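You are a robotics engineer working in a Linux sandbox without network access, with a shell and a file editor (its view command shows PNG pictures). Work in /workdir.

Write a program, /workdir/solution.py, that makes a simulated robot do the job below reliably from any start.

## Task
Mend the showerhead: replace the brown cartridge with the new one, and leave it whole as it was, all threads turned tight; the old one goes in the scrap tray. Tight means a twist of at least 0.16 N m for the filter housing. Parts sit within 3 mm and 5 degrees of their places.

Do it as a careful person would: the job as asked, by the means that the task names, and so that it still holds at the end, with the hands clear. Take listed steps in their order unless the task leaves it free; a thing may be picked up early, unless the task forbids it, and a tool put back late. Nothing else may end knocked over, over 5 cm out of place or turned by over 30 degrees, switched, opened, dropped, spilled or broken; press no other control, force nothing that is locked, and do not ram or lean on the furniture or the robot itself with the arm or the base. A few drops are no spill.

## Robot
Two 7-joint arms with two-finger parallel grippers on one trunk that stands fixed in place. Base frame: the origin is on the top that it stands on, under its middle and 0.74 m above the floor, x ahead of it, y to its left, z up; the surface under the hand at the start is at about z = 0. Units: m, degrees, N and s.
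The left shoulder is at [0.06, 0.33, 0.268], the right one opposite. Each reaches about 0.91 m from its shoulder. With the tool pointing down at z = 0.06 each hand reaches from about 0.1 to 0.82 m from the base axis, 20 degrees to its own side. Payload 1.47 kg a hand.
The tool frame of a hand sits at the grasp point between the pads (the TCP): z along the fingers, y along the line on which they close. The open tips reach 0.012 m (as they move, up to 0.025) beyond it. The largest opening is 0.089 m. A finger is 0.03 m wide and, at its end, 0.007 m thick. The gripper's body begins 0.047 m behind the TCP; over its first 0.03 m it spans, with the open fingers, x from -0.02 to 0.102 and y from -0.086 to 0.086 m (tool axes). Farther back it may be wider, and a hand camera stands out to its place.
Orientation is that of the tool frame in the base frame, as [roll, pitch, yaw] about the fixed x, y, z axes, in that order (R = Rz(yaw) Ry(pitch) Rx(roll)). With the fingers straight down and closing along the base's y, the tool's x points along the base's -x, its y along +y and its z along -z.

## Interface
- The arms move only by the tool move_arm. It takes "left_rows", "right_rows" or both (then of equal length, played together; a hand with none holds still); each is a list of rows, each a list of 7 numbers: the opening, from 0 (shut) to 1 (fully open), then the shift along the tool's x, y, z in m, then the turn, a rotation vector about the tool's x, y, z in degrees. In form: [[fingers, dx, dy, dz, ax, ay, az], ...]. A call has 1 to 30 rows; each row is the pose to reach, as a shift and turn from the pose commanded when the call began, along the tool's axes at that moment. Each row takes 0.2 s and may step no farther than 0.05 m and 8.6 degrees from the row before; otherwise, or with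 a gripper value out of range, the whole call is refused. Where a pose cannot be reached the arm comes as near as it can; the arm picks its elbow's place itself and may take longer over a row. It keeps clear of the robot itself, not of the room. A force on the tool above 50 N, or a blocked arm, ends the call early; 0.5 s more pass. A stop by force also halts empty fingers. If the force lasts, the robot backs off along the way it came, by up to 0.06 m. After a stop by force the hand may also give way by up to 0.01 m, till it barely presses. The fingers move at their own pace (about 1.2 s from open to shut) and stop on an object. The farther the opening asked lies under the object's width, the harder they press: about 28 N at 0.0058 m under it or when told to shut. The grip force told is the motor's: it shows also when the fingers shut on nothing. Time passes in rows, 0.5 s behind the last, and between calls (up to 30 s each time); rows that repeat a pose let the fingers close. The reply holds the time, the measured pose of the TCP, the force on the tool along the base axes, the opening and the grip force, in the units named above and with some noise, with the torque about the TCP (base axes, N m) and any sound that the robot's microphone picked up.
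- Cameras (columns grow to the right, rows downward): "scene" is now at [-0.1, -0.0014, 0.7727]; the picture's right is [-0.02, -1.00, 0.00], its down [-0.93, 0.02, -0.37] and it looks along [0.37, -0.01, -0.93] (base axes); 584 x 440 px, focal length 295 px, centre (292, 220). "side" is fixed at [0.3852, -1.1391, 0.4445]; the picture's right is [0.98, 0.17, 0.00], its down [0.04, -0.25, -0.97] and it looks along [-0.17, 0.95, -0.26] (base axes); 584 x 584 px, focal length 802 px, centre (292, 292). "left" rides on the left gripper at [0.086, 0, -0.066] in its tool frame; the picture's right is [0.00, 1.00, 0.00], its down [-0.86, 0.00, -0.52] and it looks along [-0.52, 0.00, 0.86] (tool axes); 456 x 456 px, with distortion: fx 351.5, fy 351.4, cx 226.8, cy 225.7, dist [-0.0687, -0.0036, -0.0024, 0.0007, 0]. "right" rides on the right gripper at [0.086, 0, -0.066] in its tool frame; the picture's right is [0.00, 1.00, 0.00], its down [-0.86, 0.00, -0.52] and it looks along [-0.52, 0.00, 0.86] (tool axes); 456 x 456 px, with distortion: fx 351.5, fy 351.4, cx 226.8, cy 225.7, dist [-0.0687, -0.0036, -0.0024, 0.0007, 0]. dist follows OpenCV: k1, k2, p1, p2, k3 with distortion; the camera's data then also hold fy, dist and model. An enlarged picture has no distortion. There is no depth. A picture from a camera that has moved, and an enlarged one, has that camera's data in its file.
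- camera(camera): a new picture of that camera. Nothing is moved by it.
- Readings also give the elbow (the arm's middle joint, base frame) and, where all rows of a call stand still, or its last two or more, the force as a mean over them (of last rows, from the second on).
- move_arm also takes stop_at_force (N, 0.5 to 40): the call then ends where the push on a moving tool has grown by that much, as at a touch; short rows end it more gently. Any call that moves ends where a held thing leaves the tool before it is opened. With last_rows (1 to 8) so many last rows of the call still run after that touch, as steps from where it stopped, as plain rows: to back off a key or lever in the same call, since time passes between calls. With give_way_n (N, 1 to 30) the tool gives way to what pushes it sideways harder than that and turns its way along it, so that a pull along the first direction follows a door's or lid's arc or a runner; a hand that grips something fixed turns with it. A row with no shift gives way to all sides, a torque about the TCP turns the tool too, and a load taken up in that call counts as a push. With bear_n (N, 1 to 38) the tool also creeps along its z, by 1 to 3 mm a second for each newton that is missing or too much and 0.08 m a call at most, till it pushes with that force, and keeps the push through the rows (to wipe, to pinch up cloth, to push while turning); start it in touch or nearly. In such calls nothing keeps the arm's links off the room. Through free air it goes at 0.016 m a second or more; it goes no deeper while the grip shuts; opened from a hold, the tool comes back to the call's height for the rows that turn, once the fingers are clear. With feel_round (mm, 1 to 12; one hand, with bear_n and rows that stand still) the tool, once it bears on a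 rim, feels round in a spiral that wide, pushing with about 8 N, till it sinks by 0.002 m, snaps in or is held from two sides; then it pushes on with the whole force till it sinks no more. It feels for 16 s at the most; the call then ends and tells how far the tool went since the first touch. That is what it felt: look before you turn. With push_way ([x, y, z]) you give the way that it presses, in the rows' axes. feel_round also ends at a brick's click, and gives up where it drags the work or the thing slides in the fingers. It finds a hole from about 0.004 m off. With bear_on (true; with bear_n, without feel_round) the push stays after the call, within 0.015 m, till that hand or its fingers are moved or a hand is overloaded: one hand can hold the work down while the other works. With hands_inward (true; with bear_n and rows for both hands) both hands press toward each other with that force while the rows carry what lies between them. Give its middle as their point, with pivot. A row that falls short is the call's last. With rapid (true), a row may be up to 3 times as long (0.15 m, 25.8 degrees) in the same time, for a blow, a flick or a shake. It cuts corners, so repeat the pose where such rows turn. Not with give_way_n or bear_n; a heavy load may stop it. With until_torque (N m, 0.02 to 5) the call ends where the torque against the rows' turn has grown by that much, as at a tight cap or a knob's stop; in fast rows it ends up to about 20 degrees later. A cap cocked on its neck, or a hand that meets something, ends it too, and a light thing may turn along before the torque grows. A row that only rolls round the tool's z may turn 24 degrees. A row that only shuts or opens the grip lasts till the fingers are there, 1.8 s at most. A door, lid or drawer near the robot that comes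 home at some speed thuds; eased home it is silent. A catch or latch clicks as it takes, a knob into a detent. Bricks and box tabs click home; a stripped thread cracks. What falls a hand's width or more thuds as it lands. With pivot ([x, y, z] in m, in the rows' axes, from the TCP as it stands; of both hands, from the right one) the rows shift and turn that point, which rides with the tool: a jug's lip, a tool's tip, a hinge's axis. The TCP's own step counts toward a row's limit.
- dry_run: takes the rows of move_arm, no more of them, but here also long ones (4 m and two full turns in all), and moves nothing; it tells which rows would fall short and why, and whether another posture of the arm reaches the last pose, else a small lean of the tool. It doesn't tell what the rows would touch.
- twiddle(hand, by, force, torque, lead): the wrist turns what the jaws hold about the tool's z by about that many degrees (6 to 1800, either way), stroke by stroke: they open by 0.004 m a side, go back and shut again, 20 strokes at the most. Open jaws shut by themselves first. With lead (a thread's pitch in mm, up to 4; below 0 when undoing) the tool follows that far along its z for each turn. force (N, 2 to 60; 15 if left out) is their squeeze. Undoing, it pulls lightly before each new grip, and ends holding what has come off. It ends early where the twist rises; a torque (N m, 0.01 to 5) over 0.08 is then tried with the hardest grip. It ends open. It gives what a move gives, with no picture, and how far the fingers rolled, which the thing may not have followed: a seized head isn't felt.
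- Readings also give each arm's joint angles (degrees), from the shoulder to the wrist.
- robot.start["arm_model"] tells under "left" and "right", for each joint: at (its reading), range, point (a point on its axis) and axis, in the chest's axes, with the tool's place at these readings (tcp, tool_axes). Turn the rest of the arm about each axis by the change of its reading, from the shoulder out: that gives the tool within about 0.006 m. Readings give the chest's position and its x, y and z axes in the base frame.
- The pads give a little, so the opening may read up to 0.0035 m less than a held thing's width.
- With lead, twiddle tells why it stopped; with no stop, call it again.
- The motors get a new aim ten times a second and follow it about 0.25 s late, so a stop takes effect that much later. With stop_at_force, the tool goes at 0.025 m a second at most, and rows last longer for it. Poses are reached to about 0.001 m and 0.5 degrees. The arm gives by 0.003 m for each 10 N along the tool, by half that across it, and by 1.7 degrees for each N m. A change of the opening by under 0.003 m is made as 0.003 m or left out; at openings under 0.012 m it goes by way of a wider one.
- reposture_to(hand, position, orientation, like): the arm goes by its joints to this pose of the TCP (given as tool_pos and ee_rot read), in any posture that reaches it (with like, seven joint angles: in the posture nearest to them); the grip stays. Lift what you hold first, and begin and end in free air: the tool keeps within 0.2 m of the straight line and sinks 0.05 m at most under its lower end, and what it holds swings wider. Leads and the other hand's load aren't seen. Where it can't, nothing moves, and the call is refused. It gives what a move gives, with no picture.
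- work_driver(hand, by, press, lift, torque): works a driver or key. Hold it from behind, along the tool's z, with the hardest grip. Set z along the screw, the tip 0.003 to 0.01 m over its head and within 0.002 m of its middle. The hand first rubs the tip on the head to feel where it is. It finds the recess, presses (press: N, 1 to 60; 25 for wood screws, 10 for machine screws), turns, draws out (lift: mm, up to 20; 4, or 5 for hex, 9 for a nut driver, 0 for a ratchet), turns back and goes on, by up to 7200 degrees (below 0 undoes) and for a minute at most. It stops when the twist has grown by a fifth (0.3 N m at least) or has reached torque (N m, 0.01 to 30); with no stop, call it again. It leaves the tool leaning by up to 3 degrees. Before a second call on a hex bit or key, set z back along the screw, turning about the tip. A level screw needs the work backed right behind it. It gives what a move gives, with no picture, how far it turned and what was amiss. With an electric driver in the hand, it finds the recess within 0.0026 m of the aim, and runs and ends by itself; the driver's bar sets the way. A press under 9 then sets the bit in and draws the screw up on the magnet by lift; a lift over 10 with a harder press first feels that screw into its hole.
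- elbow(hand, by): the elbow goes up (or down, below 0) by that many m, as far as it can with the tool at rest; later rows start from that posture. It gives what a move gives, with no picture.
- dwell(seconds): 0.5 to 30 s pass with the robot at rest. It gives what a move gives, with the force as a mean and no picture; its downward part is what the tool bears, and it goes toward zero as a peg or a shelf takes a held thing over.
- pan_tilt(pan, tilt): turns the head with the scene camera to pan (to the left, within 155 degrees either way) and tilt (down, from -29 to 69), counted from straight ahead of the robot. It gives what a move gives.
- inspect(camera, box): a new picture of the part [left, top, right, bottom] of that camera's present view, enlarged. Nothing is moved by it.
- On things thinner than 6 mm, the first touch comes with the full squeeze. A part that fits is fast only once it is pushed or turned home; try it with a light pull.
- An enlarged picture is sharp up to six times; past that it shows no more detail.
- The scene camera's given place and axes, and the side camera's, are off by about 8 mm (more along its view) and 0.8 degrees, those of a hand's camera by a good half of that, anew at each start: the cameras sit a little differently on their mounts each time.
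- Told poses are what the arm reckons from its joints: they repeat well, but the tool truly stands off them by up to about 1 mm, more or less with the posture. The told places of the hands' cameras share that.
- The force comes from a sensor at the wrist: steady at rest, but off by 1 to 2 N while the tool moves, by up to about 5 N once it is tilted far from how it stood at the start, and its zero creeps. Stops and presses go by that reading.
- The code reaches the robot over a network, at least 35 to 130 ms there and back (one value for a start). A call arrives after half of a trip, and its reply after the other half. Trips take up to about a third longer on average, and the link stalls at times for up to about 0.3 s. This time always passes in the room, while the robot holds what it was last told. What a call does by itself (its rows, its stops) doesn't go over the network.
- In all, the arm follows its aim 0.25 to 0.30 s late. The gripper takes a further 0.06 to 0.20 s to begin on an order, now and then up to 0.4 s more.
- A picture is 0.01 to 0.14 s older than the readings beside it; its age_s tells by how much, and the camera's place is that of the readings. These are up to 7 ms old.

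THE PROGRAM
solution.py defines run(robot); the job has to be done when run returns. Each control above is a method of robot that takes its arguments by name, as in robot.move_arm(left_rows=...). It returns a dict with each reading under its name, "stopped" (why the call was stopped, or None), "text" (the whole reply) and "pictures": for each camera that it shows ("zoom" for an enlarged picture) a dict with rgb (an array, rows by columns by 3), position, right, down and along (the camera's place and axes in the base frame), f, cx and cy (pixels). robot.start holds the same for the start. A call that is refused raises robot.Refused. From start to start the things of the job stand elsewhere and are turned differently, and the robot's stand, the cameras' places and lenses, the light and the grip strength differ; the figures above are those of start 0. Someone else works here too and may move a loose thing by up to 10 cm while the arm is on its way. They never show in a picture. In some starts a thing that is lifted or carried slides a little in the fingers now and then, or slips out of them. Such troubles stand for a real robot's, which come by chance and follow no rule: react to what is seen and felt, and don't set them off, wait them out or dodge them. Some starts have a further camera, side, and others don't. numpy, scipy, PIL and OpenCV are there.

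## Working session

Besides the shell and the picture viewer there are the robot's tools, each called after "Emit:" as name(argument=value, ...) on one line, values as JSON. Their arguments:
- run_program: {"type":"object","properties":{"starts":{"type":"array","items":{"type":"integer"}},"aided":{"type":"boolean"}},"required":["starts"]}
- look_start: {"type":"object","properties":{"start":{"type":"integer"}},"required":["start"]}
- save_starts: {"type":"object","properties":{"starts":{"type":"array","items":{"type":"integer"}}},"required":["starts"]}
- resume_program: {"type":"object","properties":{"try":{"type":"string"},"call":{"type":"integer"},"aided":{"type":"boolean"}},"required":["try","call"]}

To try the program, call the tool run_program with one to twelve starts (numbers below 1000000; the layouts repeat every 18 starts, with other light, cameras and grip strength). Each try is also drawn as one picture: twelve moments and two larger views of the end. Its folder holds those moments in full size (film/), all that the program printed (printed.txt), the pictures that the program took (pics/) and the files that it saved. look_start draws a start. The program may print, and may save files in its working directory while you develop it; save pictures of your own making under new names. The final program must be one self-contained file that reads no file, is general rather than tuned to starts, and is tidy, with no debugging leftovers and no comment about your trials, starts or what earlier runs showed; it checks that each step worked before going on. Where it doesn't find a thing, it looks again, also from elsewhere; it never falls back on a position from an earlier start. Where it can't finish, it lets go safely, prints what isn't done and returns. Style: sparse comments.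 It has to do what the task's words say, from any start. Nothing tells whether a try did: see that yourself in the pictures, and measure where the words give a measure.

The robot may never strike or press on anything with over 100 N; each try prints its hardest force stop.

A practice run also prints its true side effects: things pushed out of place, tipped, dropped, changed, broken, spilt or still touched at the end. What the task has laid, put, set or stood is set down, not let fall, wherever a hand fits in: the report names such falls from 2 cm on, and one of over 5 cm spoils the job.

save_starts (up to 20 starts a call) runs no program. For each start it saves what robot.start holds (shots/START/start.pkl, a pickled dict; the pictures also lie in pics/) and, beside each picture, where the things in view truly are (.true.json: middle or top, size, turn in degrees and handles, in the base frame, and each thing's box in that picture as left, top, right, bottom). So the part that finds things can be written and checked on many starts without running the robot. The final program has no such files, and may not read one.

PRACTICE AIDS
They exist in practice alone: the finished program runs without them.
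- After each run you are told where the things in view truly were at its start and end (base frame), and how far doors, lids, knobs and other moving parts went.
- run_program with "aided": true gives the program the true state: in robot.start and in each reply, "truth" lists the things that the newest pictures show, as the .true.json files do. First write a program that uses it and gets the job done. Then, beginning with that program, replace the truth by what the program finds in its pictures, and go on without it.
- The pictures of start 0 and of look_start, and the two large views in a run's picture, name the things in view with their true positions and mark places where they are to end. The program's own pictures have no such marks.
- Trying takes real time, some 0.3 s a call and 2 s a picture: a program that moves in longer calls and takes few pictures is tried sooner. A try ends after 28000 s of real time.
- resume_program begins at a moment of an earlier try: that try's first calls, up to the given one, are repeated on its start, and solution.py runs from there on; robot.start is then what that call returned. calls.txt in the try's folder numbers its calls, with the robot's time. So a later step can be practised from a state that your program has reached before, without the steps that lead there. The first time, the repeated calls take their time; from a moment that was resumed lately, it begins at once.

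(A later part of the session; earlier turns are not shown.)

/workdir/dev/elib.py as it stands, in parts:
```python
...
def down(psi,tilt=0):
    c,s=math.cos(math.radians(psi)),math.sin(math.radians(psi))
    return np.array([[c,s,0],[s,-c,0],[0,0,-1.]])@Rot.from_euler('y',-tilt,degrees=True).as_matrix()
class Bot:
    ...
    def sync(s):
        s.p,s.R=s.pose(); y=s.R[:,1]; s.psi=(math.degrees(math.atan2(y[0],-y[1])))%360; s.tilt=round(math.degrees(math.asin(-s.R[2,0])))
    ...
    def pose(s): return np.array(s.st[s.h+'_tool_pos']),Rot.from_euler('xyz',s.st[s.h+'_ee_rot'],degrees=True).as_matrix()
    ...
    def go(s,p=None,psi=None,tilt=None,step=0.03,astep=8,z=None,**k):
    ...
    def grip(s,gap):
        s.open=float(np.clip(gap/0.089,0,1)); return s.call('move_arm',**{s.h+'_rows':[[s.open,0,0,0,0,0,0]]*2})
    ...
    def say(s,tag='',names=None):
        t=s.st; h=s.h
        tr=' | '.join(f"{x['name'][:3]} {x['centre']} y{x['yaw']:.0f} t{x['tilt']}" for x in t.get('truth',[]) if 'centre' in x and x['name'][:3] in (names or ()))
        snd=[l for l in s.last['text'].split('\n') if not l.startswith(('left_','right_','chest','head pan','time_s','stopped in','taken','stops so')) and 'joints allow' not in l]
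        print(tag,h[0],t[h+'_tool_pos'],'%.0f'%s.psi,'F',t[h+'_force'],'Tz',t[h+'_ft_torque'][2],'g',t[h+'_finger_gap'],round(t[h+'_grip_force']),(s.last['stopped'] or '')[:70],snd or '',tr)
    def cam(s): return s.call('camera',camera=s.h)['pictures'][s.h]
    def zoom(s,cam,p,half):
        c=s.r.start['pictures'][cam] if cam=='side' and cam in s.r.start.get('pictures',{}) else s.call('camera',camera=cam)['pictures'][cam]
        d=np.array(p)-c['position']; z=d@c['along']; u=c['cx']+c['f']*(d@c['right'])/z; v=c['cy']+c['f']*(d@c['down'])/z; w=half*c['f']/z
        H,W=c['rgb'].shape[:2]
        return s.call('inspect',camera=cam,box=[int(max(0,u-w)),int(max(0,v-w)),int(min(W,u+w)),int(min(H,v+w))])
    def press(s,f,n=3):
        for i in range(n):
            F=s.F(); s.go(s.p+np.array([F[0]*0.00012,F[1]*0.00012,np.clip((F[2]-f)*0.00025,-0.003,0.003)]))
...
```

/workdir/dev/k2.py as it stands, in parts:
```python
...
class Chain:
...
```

View /workdir/tmp/t.png

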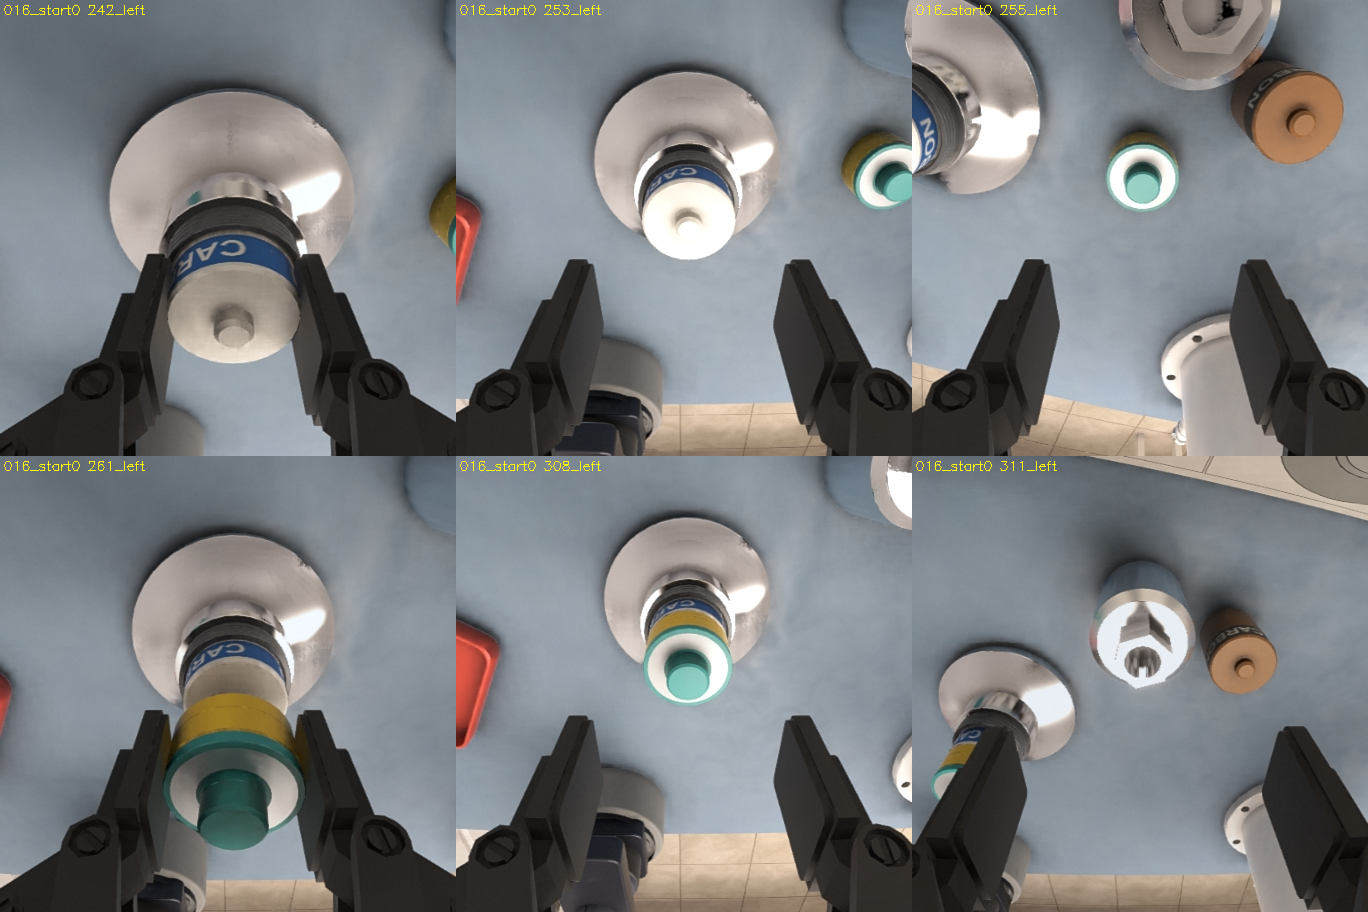

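```bash
cd /workdir && cat > dev/e12.py <<'E'
LIM=[[-175.0, 175.0], [-116.0, 118.0], [-175.0, 175.0], [-3.0, 181.0], [-175.0, 175.0], [-95.0, 178.0], [-175.0, 175.0]]
def run(robot):
    st=dict(robot.start); st.update(robot.dwell(seconds=0.5))
    b=Bot(robot,'left',st); c=np.array([0.2085,-0.071]); CL=Chain('left',LIM); b.psi=360; b.R=down(360); N=('spr','fil')
    b.go([0.294,-0.18,0.17],330); b.grip(0.075); b.go(z=0.055,step=0.015); b.grip(0); b.say('grip',N); b.go(z=0.185,step=0.015); b.cam()
    b.go([*(c+[0.002,0]),0.185],400); b.cam(); b.say('over',N); b.go(z=0.165)
    for k in range(14): b.go(b.p-[0,0,0.004],step=0.002); b.say('dn',N)
    b.cam()
    for k in range(3):
        b.go(b.p-[0,0,0.002],step=0.002); b.say('dn',N)
E
cat dev/elib.py dev/k2.py dev/e12.py > solution.py
```

```text
(no output)
```

Emit:
resume_program(try="016_start0", call=268, aided=true)

```text
start 0: the program ran to its end; ended at 377 s after 28 calls; force stops 0; side effects: sf housing is still touched; sf spent was dropped, not set down; picture: runs/017_start0/film.png
truly, at the start (base frame, m): spray head middle [0.208, -0.071, 0.028], turned -42.0 degrees; new cartridge middle [0.134, -0.234, 0.027], turned -86.0 degrees; filter housing middle [0.208, -0.071, 0.088], turned -42.0 degrees; scrap tray top [0.171, 0.155, 0.004], turned -120.0 degrees; leaflet middle [0.475, -0.182, 0.133], turned -101.0 degrees; pen pot middle [0.365, 0.13, 0.05], turned -97.0 degrees
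truly, at the end (base frame, m): spray head middle [0.209, -0.072, 0.028], turned 32.0 degrees; new cartridge middle [0.209, -0.072, 0.051], turned -123.0 degrees; vitamin cartridge middle [0.208, -0.072, 0.084], turned -4.0 degrees; strainer middle [0.208, -0.072, 0.098], turned -9.0 degrees; filter housing middle [0.209, -0.072, 0.097], turned 26.0 degrees; brown cartridge middle [0.27, -0.243, 0.027], turned 34.0 degrees; scrap tray top [0.171, 0.155, 0.004], turned -120.0 degrees; scrap tray middle [0.171, 0.155, 0.011], turned -120.0 degrees; pen pot middle [0.365, 0.13, 0.05], turned -97.0 degrees; leaflet middle [0.475, -0.182, 0.133], turned -101.0 degrees
67] y27 t1
dn l [0.2101, -0.0709, 0.1607] 400 F [-0.3, -0.1, -0.1] Tz 0.01 g 0.0579 28   spr [0.209, -0.071, 0.028] y32 t0 | fil [0.209, -0.072, 0.143] y26 t1
dn l [0.2101, -0.0712, 0.157] 400 F [-0.5, -0.3, 0.0] Tz 0.01 g 0.0579 28   spr [0.209, -0.071, 0.028] y32 t0 | fil [0.209, -0.072, 0.139] y26 t1
dn l [0.2102, -0.0712, 0.1528] 400 F [-0.3, 0.0, -0.2] Tz 0.01 g 0.0579 27   spr [0.209, -0.071, 0.028] y32 t0 | fil [0.209, -0.072, 0.135] y26 t1
dn l [0.2105, -0.0714, 0.149] 400 F [-0.4, -0.1, -0.3] Tz 0.01 g 0.0579 27   spr [0.209, -0.071, 0.028] y32 t0 | fil [0.209, -0.072, 0.131] y26 t1
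dn l [0.2105, -0.0715, 0.145] 400 F [-0.2, -0.4, 0.1] Tz 0.0 g 0.0579 27   spr [0.209, -0.071, 0.028] y32 t0 | fil [0.209, -0.072, 0.127] y26 t1
dn l [0.2106, -0.0713, 0.1409] 400 F [-0.6, -0.2, -0.1] Tz 0.01 g 0.0579 27   spr [0.209, -0.071, 0.028] y32 t0 | fil [0.209, -0.072, 0.123] y26 t1
dn l [0.211, -0.0716, 0.1371] 400 F [-0.5, -0.1, 0.0] Tz 0.01 g 0.0579 27   spr [0.209, -0.071, 0.028] y32 t0 | fil [0.21, -0.072, 0.119] y26 t1
dn l [0.2109, -0.0709, 0.1327] 400 F [-0.7, -0.2, -0.3] Tz 0.01 g 0.0579 27   spr [0.209, -0.071, 0.028] y32 t0 | fil [0.21, -0.072, 0.115] y26 t1
dn l [0.2108, -0.0706, 0.1286] 400 F [-0.3, -0.1, -0.5] Tz 0.01 g 0.0579 28   spr [0.209, -0.071, 0.028] y32 t0 | fil [0.21, -0.072, 0.111] y26 t1
dn l [0.211, -0.0706, 0.1247] 400 F [-0.6, 0.0, -0.3] Tz 0.0 g 0.0579 26   spr [0.209, -0.071, 0.028] y32 t0 | fil [0.21, -0.071, 0.107] y26 t1
dn l [0.2107, -0.0709, 0.1206] 400 F [-0.3, 0.1, -0.2] Tz 0.01 g 0.0579 28   spr [0.209, -0.071, 0.028] y32 t0 | fil [0.21, -0.071, 0.103] y26 t1
dn l [0.2112, -0.0711, 0.1165] 400 F [-0.5, 0.3, -0.3] Tz 0.01 g 0.0579 27   spr [0.209, -0.071, 0.028] y32 t0 | fil [0.21, -0.072, 0.099] y26 t1
dn l [0.2101, -0.0713, 0.1152] 400 F [-3.2, 1.8, 5.0] Tz 0.04 g 0.0579 27   spr [0.209, -0.072, 0.028] y32 t0 | fil [0.209, -0.072, 0.097] y26 t0
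dn l [0.2098, -0.0714, 0.1147] 400 F [-5.7, 7.8, 16.4] Tz 0.01 g 0.0579 28   spr [0.208, -0.072, 0.028] y32 t0 | fil [0.209, -0.072, 0.097] y26 t0
dn l [0.2099, -0.0717, 0.1144] 400 F [-6.0, 8.9, 19.6] Tz 0.0 g 0.0579 28   spr [0.209, -0.072, 0.028] y32 t0 | fil [0.209, -0.072, 0.097] y26 t0
dn l [0.2099, -0.0717, 0.1126] 400 F [-5.4, 6.8, 18.8] Tz 0.01 g 0.0579 28   spr [0.209, -0.072, 0.028] y32 t0 | fil [0.209, -0.072, 0.097] y26 t0
dn l [0.2101, -0.0719, 0.1105] 400 F [-5.7, 6.7, 18.9] Tz 0.03 g 0.0579 28   spr [0.209, -0.072, 0.028] y32 t0 | fil [0.209, -0.072, 0.097] y26 t0
```

```bash
cd /workdir && tail -1 runs/017_start0/calls.txt; cat > dev/e13.py <<'E'
def run(robot):
    st=dict(robot.start); st.update(robot.dwell(seconds=0.5))
    b=Bot(robot,'left',st); c=np.array([0.209,-0.072]); b.psi=400; b.R=down(400); N=('spr','fil')
    b.go(b.p+[0,0,0.001]); b.press(6,2); b.say('p',N)
    for s in range(11):
        for k in range(2):
            r=b.go(b.p-[0,0,0.0005],b.psi-60,astep=8,until_torque=0.2); b.say('s%d'%s,N)
            if r['stopped']: break
        if r['stopped']: break
        b.grip(0.072); b.go([*c,0.1],400,astep=20); b.grip(0); b.press(8,2); b.say('p',N)
    for k in range(12):
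        b.press(12,1); b.go(psi=b.psi-5); b.say('t',N)
    b.grip(0.072); b.go([*c,0.1],360,astep=20); b.grip(0)
    for k in range(10): b.go(b.p-[0,0,0.003],step=0.003); b.say('dn',N)
    b.cam(); b.zoom('side',[*c,0.1],0.08)
E
cat dev/elib.py dev/k2.py dev/e13.py > solution.py
```

```text
296 377.2 s move_arm
```

Emit:
resume_program(try="017_start0", call=296, aided=true)

```text
start 0: the program crashed; ended at 387 s after 8 calls; force stops 0; side effects: sf spent was dropped, not set down; picture: runs/018_start0/film.png
truly, at the start (base frame, m): spray head middle [0.208, -0.071, 0.028], turned -42.0 degrees; new cartridge middle [0.134, -0.234, 0.027], turned -86.0 degrees; filter housing middle [0.208, -0.071, 0.088], turned -42.0 degrees; scrap tray top [0.171, 0.155, 0.004], turned -120.0 degrees; leaflet middle [0.475, -0.182, 0.133], turned -101.0 degrees; pen pot middle [0.365, 0.13, 0.05], turned -97.0 degrees
truly, at the end (base frame, m): spray head middle [0.209, -0.072, 0.028], turned 31.0 degrees; new cartridge middle [0.209, -0.071, 0.051], turned -124.0 degrees; vitamin cartridge middle [0.208, -0.071, 0.084], turned -5.0 degrees; strainer middle [0.208, -0.071, 0.098], turned -9.0 degrees; filter housing middle [0.209, -0.072, 0.096], turned -94.0 degrees; brown cartridge middle [0.27, -0.243, 0.027], turned 34.0 degrees; scrap tray top [0.171, 0.155, 0.004], turned -120.0 degrees; scrap tray middle [0.171, 0.155, 0.011], turned -120.0 degrees; pen pot middle [0.365, 0.13, 0.05], turned -97.0 degrees; leaflet middle [0.475, -0.182, 0.133], turned -101.0 degrees
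p l [0.2104, -0.0717, 0.1106] 400 F [-1.4, -1.8, 6.0] Tz -0.02 g 0.0579 27   spr [0.209, -0.073, 0.028] y32 t0 | fil [0.209, -0.073, 0.097] y26 t0
s0 l [0.2102, -0.0726, 0.1105] 340 F [-0.2, -2.5, 4.5] Tz 0.04 g 0.0579 27   spr [0.209, -0.073, 0.028] y32 t0 | fil [0.209, -0.073, 0.096] y-33 t0
s0 l [0.2094, -0.073, 0.1098] 280 F [-2.1, -0.9, 6.2] Tz 0.04 g 0.0579 27   spr [0.209, -0.072, 0.028] y31 t0 | fil [0.209, -0.072, 0.096] y-94 t0
Traceback (most recent call last):
  File "solution.py", line 126, in run
    b.grip(0.072); b.go([*c,0.1],400,astep=20); b.grip(0); b.press(8,2); b.say('p',N)
                   ~~~~^^^^^^^^^^^^^^^^^^^^^^^
  File "solution.py", line 26, in go
    r=s.call('move_arm',**{s.h+'_rows':[s.row(a,down(b,t)) for a,b,t in w]},**k)
  File "solution.py", line 14, in call
    r=getattr(s.r,name)(**k); s.st.update(r); s.last=r; return r
Refused: row 1 steps farther than a row can; nothing moved
```

```bash
cd /workdir && sed -i 's/b.go(\[\*c,0.1\],400,astep=20)/b.go([*c,0.1]); b.go(psi=400,astep=20)/; s/b.go(\[\*c,0.1\],360,astep=20)/b.go([*c,0.1]); b.go(psi=360,astep=20)/' dev/e13.py; cat dev/elib.py dev/k2.py dev/e13.py > solution.py
```

```text
(no output)
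```

Emit:
resume_program(try="017_start0", call=296, aided=true)

```text
start 0: the program ran to its end; ended at 548 s after 133 calls; force stops 1, the hardest at 54 N; side effects: sf housing is still touched; sf spent was dropped, not set down; picture: runs/019_start0/film.png
truly, at the start (base frame, m): spray head middle [0.208, -0.071, 0.028], turned -42.0 degrees; new cartridge middle [0.134, -0.234, 0.027], turned -86.0 degrees; filter housing middle [0.208, -0.071, 0.088], turned -42.0 degrees; scrap tray top [0.171, 0.155, 0.004], turned -120.0 degrees; leaflet middle [0.475, -0.182, 0.133], turned -101.0 degrees; pen pot middle [0.365, 0.13, 0.05], turned -97.0 degrees
truly, at the end (base frame, m): spray head middle [0.208, -0.071, 0.028], turned 32.0 degrees; filter housing middle [0.209, -0.071, 0.093], turned -113.0 degrees; brown cartridge middle [0.27, -0.243, 0.027], turned 34.0 degrees; scrap tray top [0.171, 0.155, 0.004], turned -120.0 degrees; scrap tray middle [0.171, 0.155, 0.011], turned -120.0 degrees; pen pot middle [0.365, 0.13, 0.05], turned -97.0 degrees; leaflet middle [0.475, -0.182, 0.133], turned -101.0 degrees
 0.028] y31 t0 | fil [0.209, -0.072, 0.093] y-83 t0
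t l [0.2096, -0.0719, 0.0923] 365 F [-0.6, 0.4, 11.0] Tz 0.04 g 0.0579 27   spr [0.209, -0.072, 0.028] y31 t0 | fil [0.209, -0.072, 0.093] y-88 t0
t l [0.2095, -0.0719, 0.0922] 360 F [0.9, -0.6, 10.0] Tz 0.05 g 0.0579 28   spr [0.209, -0.072, 0.028] y31 t0 | fil [0.209, -0.072, 0.093] y-93 t0
t l [0.2096, -0.0719, 0.0921] 355 F [-1.4, 1.4, 13.9] Tz 0.04 g 0.0579 28   spr [0.209, -0.072, 0.028] y31 t0 | fil [0.209, -0.072, 0.093] y-98 t0
t l [0.2095, -0.0719, 0.0921] 350 F [0.9, -0.7, 10.1] Tz 0.04 g 0.0579 27   spr [0.209, -0.072, 0.028] y31 t0 | fil [0.209, -0.072, 0.093] y-103 t0
t l [0.2095, -0.072, 0.092] 345 F [-0.4, 1.8, 14.2] Tz 0.04 g 0.0579 27   spr [0.209, -0.072, 0.028] y31 t0 | fil [0.209, -0.072, 0.093] y-108 t0
t l [0.2095, -0.072, 0.0919] 340 F [0.6, -0.4, 10.0] Tz 0.03 g 0.0579 27   spr [0.209, -0.072, 0.028] y31 t0 | fil [0.209, -0.072, 0.093] y-113 t0
dn l [0.2095, -0.0716, 0.0923] 360 F [-3.2, 4.0, 9.7] Tz -0.02 g 0.0579 27   spr [0.209, -0.071, 0.028] y31 t0 | fil [0.209, -0.072, 0.093] y-113 t0
dn l [0.2095, -0.0717, 0.0921] 360 F [-4.0, 3.9, 15.1] Tz 0.03 g 0.0579 28   spr [0.209, -0.072, 0.028] y31 t0 | fil [0.209, -0.072, 0.093] y-113 t0
dn l [0.21, -0.0716, 0.0901] 360 F [-2.7, 5.5, 18.4] Tz -0.05 g 0.0579 28   spr [0.209, -0.072, 0.028] y31 t0 | fil [0.209, -0.072, 0.093] y-113 t0
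dn l [0.2101, -0.0717, 0.0896] 360 F [-4.0, 8.8, 25.5] Tz -0.04 g 0.0579 27   spr [0.209, -0.072, 0.028] y31 t0 | fil [0.209, -0.072, 0.093] y-113 t0
dn l [0.21, -0.0718, 0.0896] 360 F [-5.1, 11.5, 31.2] Tz -0.04 g 0.0579 27   spr [0.209, -0.072, 0.028] y31 t0 | fil [0.209, -0.072, 0.093] y-113 t0
dn l [0.2101, -0.0721, 0.0895] 360 F [-6.5, 15.8, 39.8] Tz -0.01 g 0.0579 27   spr [0.209, -0.072, 0.028] y31 t0 | fil [0.209, -0.072, 0.093] y-113 t0
dn l [0.2093, -0.0708, 0.0898] 360 F [-3.8, 4.4, 5.9] Tz -0.01 g 0.0579 26 stopped in row 2 (left hand): the force on the tool passed its limit a  spr [0.208, -0.071, 0.028] y32 t0 | fil [0.208, -0.071, 0.093] y-113 t0
dn l [0.2094, -0.071, 0.0898] 360 F [-5.1, 8.9, 13.5] Tz -0.02 g 0.0579 27   spr [0.208, -0.071, 0.028] y32 t0 | fil [0.208, -0.071, 0.093] y-113 t0
dn l [0.2094, -0.0709, 0.0896] 360 F [-6.6, 10.5, 20.2] Tz -0.03 g 0.0579 27   spr [0.208, -0.071, 0.028] y32 t0 | fil [0.208, -0.071, 0.093] y-113 t0
dn l [0.2095, -0.0712, 0.0896] 360 F [-7.8, 14.7, 28.8] Tz -0.02 g 0.0579 27   spr [0.208, -0.071, 0.028] y32 t0 | fil [0.208, -0.071, 0.093] y-113 t0
```

```bash
cd /workdir && cut -c1-210 runs/019_start0/printed.txt | sed 's/stopped in row/SIR/' | tail -42
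```

```text
s4 l [0.2095, -0.0714, 0.0933] 280 F [-0.3, 0.9, 6.0] Tz 0.05 g 0.0576 27   spr [0.209, -0.072, 0.028] y31 t0 | fil [0.209, -0.072, 0.096] y-114 t0
p l [0.2095, -0.0715, 0.094] 400 F [-1.4, 0.7, 7.8] Tz 0.04 g 0.0576 27   spr [0.209, -0.072, 0.028] y32 t0 | fil [0.209, -0.072, 0.097] y-5 t0
s5 l [0.2095, -0.0714, 0.0934] 340 F [-1.9, 3.0, 8.9] Tz 0.04 g 0.0576 27   spr [0.209, -0.072, 0.028] y31 t0 | fil [0.209, -0.072, 0.096] y-64 t0
s5 l [0.2097, -0.0716, 0.0929] 280 F [-2.0, 3.0, 9.6] Tz 0.03 g 0.0576 27   spr [0.209, -0.072, 0.028] y31 t0 | fil [0.209, -0.072, 0.096] y-124 t0
p l [0.2098, -0.0715, 0.094] 400 F [-0.1, 0.1, 7.2] Tz 0.01 g 0.0579 27   spr [0.209, -0.072, 0.028] y32 t0 | fil [0.209, -0.072, 0.097] y-21 t0
s6 l [0.2099, -0.0717, 0.0935] 340 F [-0.1, -0.1, 7.2] Tz 0.04 g 0.0579 27   spr [0.209, -0.072, 0.028] y31 t0 | fil [0.209, -0.072, 0.096] y-81 t0
s6 l [0.2097, -0.0721, 0.0931] 280 F [-2.2, 0.7, 7.9] Tz 0.04 g 0.0579 27   spr [0.209, -0.072, 0.028] y31 t0 | fil [0.209, -0.072, 0.096] y-141 t0
p l [0.2098, -0.0716, 0.0937] 400 F [-0.6, -0.7, 6.7] Tz -0.03 g 0.0573 27   spr [0.209, -0.072, 0.028] y31 t0 | fil [0.209, -0.072, 0.096] y-33 t0
s7 l [0.2098, -0.0717, 0.0932] 340 F [-0.7, 0.6, 7.5] Tz 0.05 g 0.0573 27   spr [0.209, -0.072, 0.028] y31 t0 | fil [0.209, -0.072, 0.096] y-93 t0
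s7 l [0.21, -0.0718, 0.0928] 280 F [-0.3, 0.3, 8.3] Tz 0.04 g 0.0573 27   spr [0.209, -0.072, 0.028] y31 t0 | fil [0.209, -0.072, 0.095] y-153 t0
p l [0.2097, -0.0721, 0.0938] 400 F [-2.1, -0.1, 7.6] Tz 0.05 g 0.0573 27   spr [0.209, -0.072, 0.028] y31 t0 | fil [0.209, -0.072, 0.096] y-59 t0
s8 l [0.2097, -0.0718, 0.0933] 340 F [-2.6, 2.7, 8.9] Tz 0.05 g 0.0573 27   spr [0.209, -0.072, 0.028] y31 t0 | fil [0.209, -0.072, 0.096] y-119 t0
s8 l [0.2099, -0.0716, 0.0928] 280 F [-0.7, 2.9, 9.4] Tz 0.05 g 0.0573 28   spr [0.209, -0.072, 0.028] y31 t0 | fil [0.209, -0.072, 0.095] y-179 t0
p l [0.21, -0.0716, 0.093] 400 F [-1.0, 1.5, 7.2] Tz 0.04 g 0.0576 28   spr [0.209, -0.072, 0.028] y31 t0 | fil [0.209, -0.072, 0.095] y-172 t0
s9 l [0.2101, -0.0721, 0.0925] 340 F [-0.6, 1.3, 7.0] Tz 0.03 g 0.0576 28   spr [0.209, -0.072, 0.028] y31 t0 | fil [0.209, -0.072, 0.095] y127 t0
s9 l [0.2098, -0.0723, 0.0918] 280 F [-0.6, 0.1, 6.8] Tz 0.05 g 0.0576 27   spr [0.209, -0.072, 0.028] y31 t0 | fil [0.209, -0.072, 0.094] y67 t0
p l [0.2099, -0.0714, 0.0926] 400 F [0.7, 3.3, 7.9] Tz 0.0 g 0.057 27   spr [0.209, -0.072, 0.028] y32 t0 | fil [0.209, -0.072, 0.094] y67 t0
s10 l [0.2102, -0.0722, 0.0921] 340 F [1.1, 1.4, 7.3] Tz 0.03 g 0.057 27   spr [0.209, -0.072, 0.028] y32 t0 | fil [0.209, -0.072, 0.094] y7 t0
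s10 l [0.2096, -0.0727, 0.0913] 280 F [-0.6, -0.2, 6.7] Tz 0.04 g 0.057 27   spr [0.209, -0.072, 0.028] y32 t0 | fil [0.209, -0.072, 0.093] y-53 t0
p l [0.2096, -0.0718, 0.0924] 400 F [-0.2, 2.6, 8.1] Tz 0.0 g 0.0579 27   spr [0.209, -0.072, 0.028] y32 t0 | fil [0.209, -0.072, 0.093] y-53 t0
t l [0.2096, -0.0718, 0.0923] 395 F [-0.7, 1.3, 9.0] Tz 0.04 g 0.0579 27   spr [0.209, -0.072, 0.028] y32 t0 | fil [0.209, -0.072, 0.093] y-58 t0
t l [0.2097, -0.0719, 0.0923] 390 F [-1.3, 2.7, 12.2] Tz 0.04 g 0.0579 27   spr [0.209, -0.072, 0.028] y31 t0 | fil [0.209, -0.072, 0.093] y-63 t0
t l [0.2097, -0.072, 0.0922] 385 F [-1.0, 2.4, 12.0] Tz 0.04 g 0.0579 28   spr [0.209, -0.072, 0.028] y31 t0 | fil [0.209, -0.072, 0.093] y-68 t0
t l [0.2097, -0.072, 0.0922] 380 F [-0.4, -1.7, 8.2] Tz 0.04 g 0.0579 27   spr [0.209, -0.072, 0.028] y31 t0 | fil [0.209, -0.072, 0.093] y-73 t0
t l [0.2097, -0.072, 0.0922] 375 F [-1.0, 0.0, 10.7] Tz 0.04 g 0.0579 27   spr [0.209, -0.072, 0.028] y31 t0 | fil [0.209, -0.072, 0.093] y-78 t0
t l [0.2096, -0.0719, 0.0923] 370 F [-1.9, 1.5, 13.4] Tz 0.04 g 0.0579 27   spr [0.209, -0.072, 0.028] y31 t0 | fil [0.209, -0.072, 0.093] y-83 t0
t l [0.2096, -0.0719, 0.0923] 365 F [-0.6, 0.4, 11.0] Tz 0.04 g 0.0579 27   spr [0.209, -0.072, 0.028] y31 t0 | fil [0.209, -0.072, 0.093] y-88 t0
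t l [0.2095, -0.0719, 0.0922] 360 F [0.9, -0.6, 10.0] Tz 0.05 g 0.0579 28   spr [0.209, -0.072, 0.028] y31 t0 | fil [0.209, -0.072, 0.093] y-93 t0
t l [0.2096, -0.0719, 0.0921] 355 F [-1.4, 1.4, 13.9] Tz 0.04 g 0.0579 28   spr [0.209, -0.072, 0.028] y31 t0 | fil [0.209, -0.072, 0.093] y-98 t0
t l [0.2095, -0.0719, 0.0921] 350 F [0.9, -0.7, 10.1] Tz 0.04 g 0.0579 27   spr [0.209, -0.072, 0.028] y31 t0 | fil [0.209, -0.072, 0.093] y-103 t0
t l [0.2095, -0.072, 0.092] 345 F [-0.4, 1.8, 14.2] Tz 0.04 g 0.0579 27   spr [0.209, -0.072, 0.028] y31 t0 | fil [0.209, -0.072, 0.093] y-108 t0
t l [0.2095, -0.072, 0.0919] 340 F [0.6, -0.4, 10.0] Tz 0.03 g 0.0579 27   spr [0.209, -0.072, 0.028] y31 t0 | fil [0.209, -0.072, 0.093] y-113 t0
dn l [0.2095, -0.0716, 0.0923] 360 F [-3.2, 4.0, 9.7] Tz -0.02 g 0.0579 27   spr [0.209, -0.071, 0.028] y31 t0 | fil [0.209, -0.072, 0.093] y-113 t0
dn l [0.2095, -0.0717, 0.0921] 360 F [-4.0, 3.9, 15.1] Tz 0.03 g 0.0579 28   spr [0.209, -0.072, 0.028] y31 t0 | fil [0.209, -0.072, 0.093] y-113 t0
dn l [0.21, -0.0716, 0.0901] 360 F [-2.7, 5.5, 18.4] Tz -0.05 g 0.0579 28   spr [0.209, -0.072, 0.028] y31 t0 | fil [0.209, -0.072, 0.093] y-113 t0
dn l [0.2101, -0.0717, 0.0896] 360 F [-4.0, 8.8, 25.5] Tz -0.04 g 0.0579 27   spr [0.209, -0.072, 0.028] y31 t0 | fil [0.209, -0.072, 0.093] y-113 t0
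dn l [0.21, -0.0718, 0.0896] 360 F [-5.1, 11.5, 31.2] Tz -0.04 g 0.0579 27   spr [0.209, -0.072, 0.028] y31 t0 | fil [0.209, -0.072, 0.093] y-113 t0
dn l [0.2101, -0.0721, 0.0895] 360 F [-6.5, 15.8, 39.8] Tz -0.01 g 0.0579 27   spr [0.209, -0.072, 0.028] y31 t0 | fil [0.209, -0.072, 0.093] y-113 t0
dn l [0.2093, -0.0708, 0.0898] 360 F [-3.8, 4.4, 5.9] Tz -0.01 g 0.0579 26 SIR 2 (left hand): the force on the tool passed its limit a  spr [0.208, -0.071, 0.028] y32 t0 | fil [0.208, -0.071, 0.093] 
dn l [0.2094, -0.071, 0.0898] 360 F [-5.1, 8.9, 13.5] Tz -0.02 g 0.0579 27   spr [0.208, -0.071, 0.028] y32 t0 | fil [0.208, -0.071, 0.093] y-113 t0
dn l [0.2094, -0.0709, 0.0896] 360 F [-6.6, 10.5, 20.2] Tz -0.03 g 0.0579 27   spr [0.208, -0.071, 0.028] y32 t0 | fil [0.208, -0.071, 0.093] y-113 t0
dn l [0.2095, -0.0712, 0.0896] 360 F [-7.8, 14.7, 28.8] Tz -0.02 g 0.0579 27   spr [0.208, -0.071, 0.028] y32 t0 | fil [0.208, -0.071, 0.093] y-113 t0
```

```bash
cd /workdir && tail -1 runs/019_start0/calls.txt; cat > dev/e14.py <<'E'
def run(robot):
    st=dict(robot.start); st.update(robot.dwell(seconds=0.5))
    b=Bot(robot,'left',st); c=np.array([0.209,-0.0715]); b.psi=360; b.R=down(360); N=('spr','fil')
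    b.go(b.p+[0,0,0.008]); b.grip(0.072); b.go(b.p+[0,0,0.008]); b.sync(); b.psi=360; b.R=down(360); b.go([*c,0.1]); b.go(psi=400,astep=20)
    z=0.0895
    for s in range(7):
        b.go([*c,z+0.002]); b.grip(0); b.go(z=z-0.003); b.press(15,2); b.say('p',N); z=b.pose()[0][2]
        r=b.go(b.p-[0,0,0.001],b.psi-120,astep=8,until_torque=0.12); b.say('s%d'%s,N)
        if r['stopped']: break
        z-=0.001
        b.go(z=z); b.grip(0.072); b.go([*c,z+0.003]); b.go(psi=400,astep=20)
    for k in range(8):
        b.press(18,1); b.go(psi=b.psi-4); b.say('t',N)
        if abs(b.st['left_ft_torque'][2])>0.36: break
    b.go(b.p+[0,0,0.003]); b.grip(0.072); b.go(z=0.16); b.say('end',N)
    b.cam(); b.zoom('side',[*c,0.07],0.08)
E
cat dev/elib.py dev/k2.py dev/e14.py > solution.py
```

```text
429 547.9 s inspect
```

Emit:
resume_program(try="019_start0", call=426, aided=true)

```text
start 0: the program ran to its end; ended at 636 s after 74 calls; force stops 1, the hardest at 54 N; side effects: sf spent was dropped, not set down; picture: runs/020_start0/film.png
truly, at the start (base frame, m): spray head middle [0.208, -0.071, 0.028], turned -42.0 degrees; new cartridge middle [0.134, -0.234, 0.027], turned -86.0 degrees; filter housing middle [0.208, -0.071, 0.088], turned -42.0 degrees; scrap tray top [0.171, 0.155, 0.004], turned -120.0 degrees; leaflet middle [0.475, -0.182, 0.133], turned -101.0 degrees; pen pot middle [0.365, 0.13, 0.05], turned -97.0 degrees
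truly, at the end (base frame, m): spray head middle [0.208, -0.072, 0.028], turned 34.0 degrees; filter housing middle [0.208, -0.072, 0.088], turned 28.0 degrees; brown cartridge middle [0.27, -0.243, 0.027], turned 34.0 degrees; scrap tray top [0.171, 0.155, 0.004], turned -120.0 degrees; scrap tray middle [0.171, 0.155, 0.011], turned -120.0 degrees; pen pot middle [0.365, 0.13, 0.05], turned -97.0 degrees; leaflet middle [0.475, -0.182, 0.133], turned -101.0 degrees
 12.5] Tz 0.0 g 0.0579 28   spr [0.208, -0.071, 0.028] y32 t0 | fil [0.208, -0.071, 0.092] y127 t0
s1 l [0.2088, -0.0706, 0.0918] 280 F [-1.6, 5.2, 14.0] Tz 0.03 g 0.0579 27   spr [0.208, -0.071, 0.028] y31 t0 | fil [0.208, -0.071, 0.091] y7 t0
p l [0.2087, -0.0708, 0.0936] 400 F [-3.8, 4.5, 12.7] Tz -0.02 g 0.0576 28   spr [0.208, -0.071, 0.028] y32 t0 | fil [0.208, -0.071, 0.091] y7 t0
s2 l [0.2089, -0.0705, 0.0924] 280 F [-2.1, 5.7, 13.9] Tz 0.03 g 0.0576 27   spr [0.209, -0.071, 0.028] y32 t0 | fil [0.209, -0.071, 0.09] y-113 t0
p l [0.2091, -0.0711, 0.0944] 400 F [-1.9, 5.5, 14.7] Tz -0.01 g 0.057 27   spr [0.209, -0.071, 0.028] y32 t0 | fil [0.209, -0.071, 0.09] y-112 t0
s3 l [0.2093, -0.0711, 0.0929] 280 F [-1.6, 5.5, 13.2] Tz 0.04 g 0.057 27   spr [0.209, -0.071, 0.028] y32 t0 | fil [0.209, -0.071, 0.089] y127 t0
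p l [0.2091, -0.071, 0.095] 400 F [-2.0, 4.7, 13.1] Tz 0.01 g 0.0579 27   spr [0.208, -0.071, 0.028] y31 t0 | fil [0.208, -0.071, 0.089] y127 t0
s4 l [0.2087, -0.0714, 0.094] 316 F [-2.4, 1.3, 0.4] Tz 0.0 g 0.0579 27 stopped in row 12 (left hand): the torque grew by the amount asked; th  spr [0.208, -0.071, 0.028] y37 t0 | fil [0.208, -0.071, 0.088] y44 t0
t l [0.2093, -0.0717, 0.0937] 312 F [-3.4, 2.5, 8.2] Tz 0.24 g 0.0579 27   spr [0.209, -0.072, 0.028] y37 t0 | fil [0.209, -0.072, 0.088] y40 t0
t l [0.2094, -0.072, 0.0936] 308 F [-2.8, 5.0, 13.0] Tz 0.29 g 0.0579 28   spr [0.209, -0.072, 0.028] y36 t0 | fil [0.209, -0.072, 0.088] y36 t0
t l [0.2095, -0.072, 0.0934] 304 F [-1.3, 4.3, 14.7] Tz 0.27 g 0.0579 27   spr [0.209, -0.072, 0.028] y36 t0 | fil [0.209, -0.072, 0.088] y33 t0
t l [0.2094, -0.0725, 0.0925] 300 F [-1.4, 1.9, 13.7] Tz 0.18 g 0.0579 28   spr [0.209, -0.072, 0.028] y36 t0 | fil [0.209, -0.072, 0.088] y30 t0
t l [0.2099, -0.0729, 0.0911] 296 F [-1.1, 1.0, 12.7] Tz 0.33 g 0.0579 27   spr [0.209, -0.072, 0.028] y36 t0 | fil [0.209, -0.072, 0.088] y30 t0
t l [0.2096, -0.0727, 0.0896] 292 F [-1.3, 0.3, 13.4] Tz 0.22 g 0.0576 27   spr [0.209, -0.072, 0.028] y36 t0 | fil [0.209, -0.072, 0.088] y30 t0
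t l [0.2093, -0.0726, 0.0879] 288 F [-0.5, 1.5, 10.8] Tz 0.12 g 0.057 25   spr [0.209, -0.072, 0.028] y36 t0 | fil [0.209, -0.072, 0.088] y30 t0
t l [0.2093, -0.0726, 0.0871] 284 F [-1.4, -1.1, 12.2] Tz 0.47 g 0.057 24   spr [0.209, -0.072, 0.028] y35 t0 | fil [0.209, -0.072, 0.088] y28 t0
end l [0.2071, -0.0687, 0.1594] 284 F [-0.9, 0.5, 0.0] Tz 0.0 g 0.072 0   spr [0.208, -0.072, 0.028] y34 t0 | fil [0.208, -0.072, 0.088] y28 t0
```

```bash
cd /workdir && cut -c1-250 runs/020_start0/printed.txt | sed 's/stopped in row/SIR/' | head -12
```

```text
p l [0.2092, -0.0716, 0.0919] 400 F [-1.9, 4.5, 14.5] Tz 0.04 g 0.057 27   spr [0.209, -0.072, 0.028] y32 t0 | fil [0.209, -0.072, 0.093] y-113 t0
s0 l [0.2093, -0.0717, 0.0907] 280 F [-0.8, 1.9, 12.5] Tz 0.04 g 0.057 27   spr [0.209, -0.072, 0.028] y32 t0 | fil [0.209, -0.072, 0.092] y127 t0
p l [0.2089, -0.0709, 0.0931] 400 F [-3.2, 4.3, 12.5] Tz 0.0 g 0.0579 28   spr [0.208, -0.071, 0.028] y32 t0 | fil [0.208, -0.071, 0.092] y127 t0
s1 l [0.2088, -0.0706, 0.0918] 280 F [-1.6, 5.2, 14.0] Tz 0.03 g 0.0579 27   spr [0.208, -0.071, 0.028] y31 t0 | fil [0.208, -0.071, 0.091] y7 t0
p l [0.2087, -0.0708, 0.0936] 400 F [-3.8, 4.5, 12.7] Tz -0.02 g 0.0576 28   spr [0.208, -0.071, 0.028] y32 t0 | fil [0.208, -0.071, 0.091] y7 t0
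s2 l [0.2089, -0.0705, 0.0924] 280 F [-2.1, 5.7, 13.9] Tz 0.03 g 0.0576 27   spr [0.209, -0.071, 0.028] y32 t0 | fil [0.209, -0.071, 0.09] y-113 t0
p l [0.2091, -0.0711, 0.0944] 400 F [-1.9, 5.5, 14.7] Tz -0.01 g 0.057 27   spr [0.209, -0.071, 0.028] y32 t0 | fil [0.209, -0.071, 0.09] y-112 t0
s3 l [0.2093, -0.0711, 0.0929] 280 F [-1.6, 5.5, 13.2] Tz 0.04 g 0.057 27   spr [0.209, -0.071, 0.028] y32 t0 | fil [0.209, -0.071, 0.089] y127 t0
p l [0.2091, -0.071, 0.095] 400 F [-2.0, 4.7, 13.1] Tz 0.01 g 0.0579 27   spr [0.208, -0.071, 0.028] y31 t0 | fil [0.208, -0.071, 0.089] y127 t0
s4 l [0.2087, -0.0714, 0.094] 316 F [-2.4, 1.3, 0.4] Tz 0.0 g 0.0579 27 SIR 12 (left hand): the torque grew by the amount asked; th  spr [0.208, -0.071, 0.028] y37 t0 | fil [0.208, -0.071, 0.088] y44 t0
t l [0.2093, -0.0717, 0.0937] 312 F [-3.4, 2.5, 8.2] Tz 0.24 g 0.0579 27   spr [0.209, -0.072, 0.028] y37 t0 | fil [0.209, -0.072, 0.088] y40 t0
t l [0.2094, -0.072, 0.0936] 308 F [-2.8, 5.0, 13.0] Tz 0.29 g 0.0579 28   spr [0.209, -0.072, 0.028] y36 t0 | fil [0.209, -0.072, 0.088] y36 t0
```

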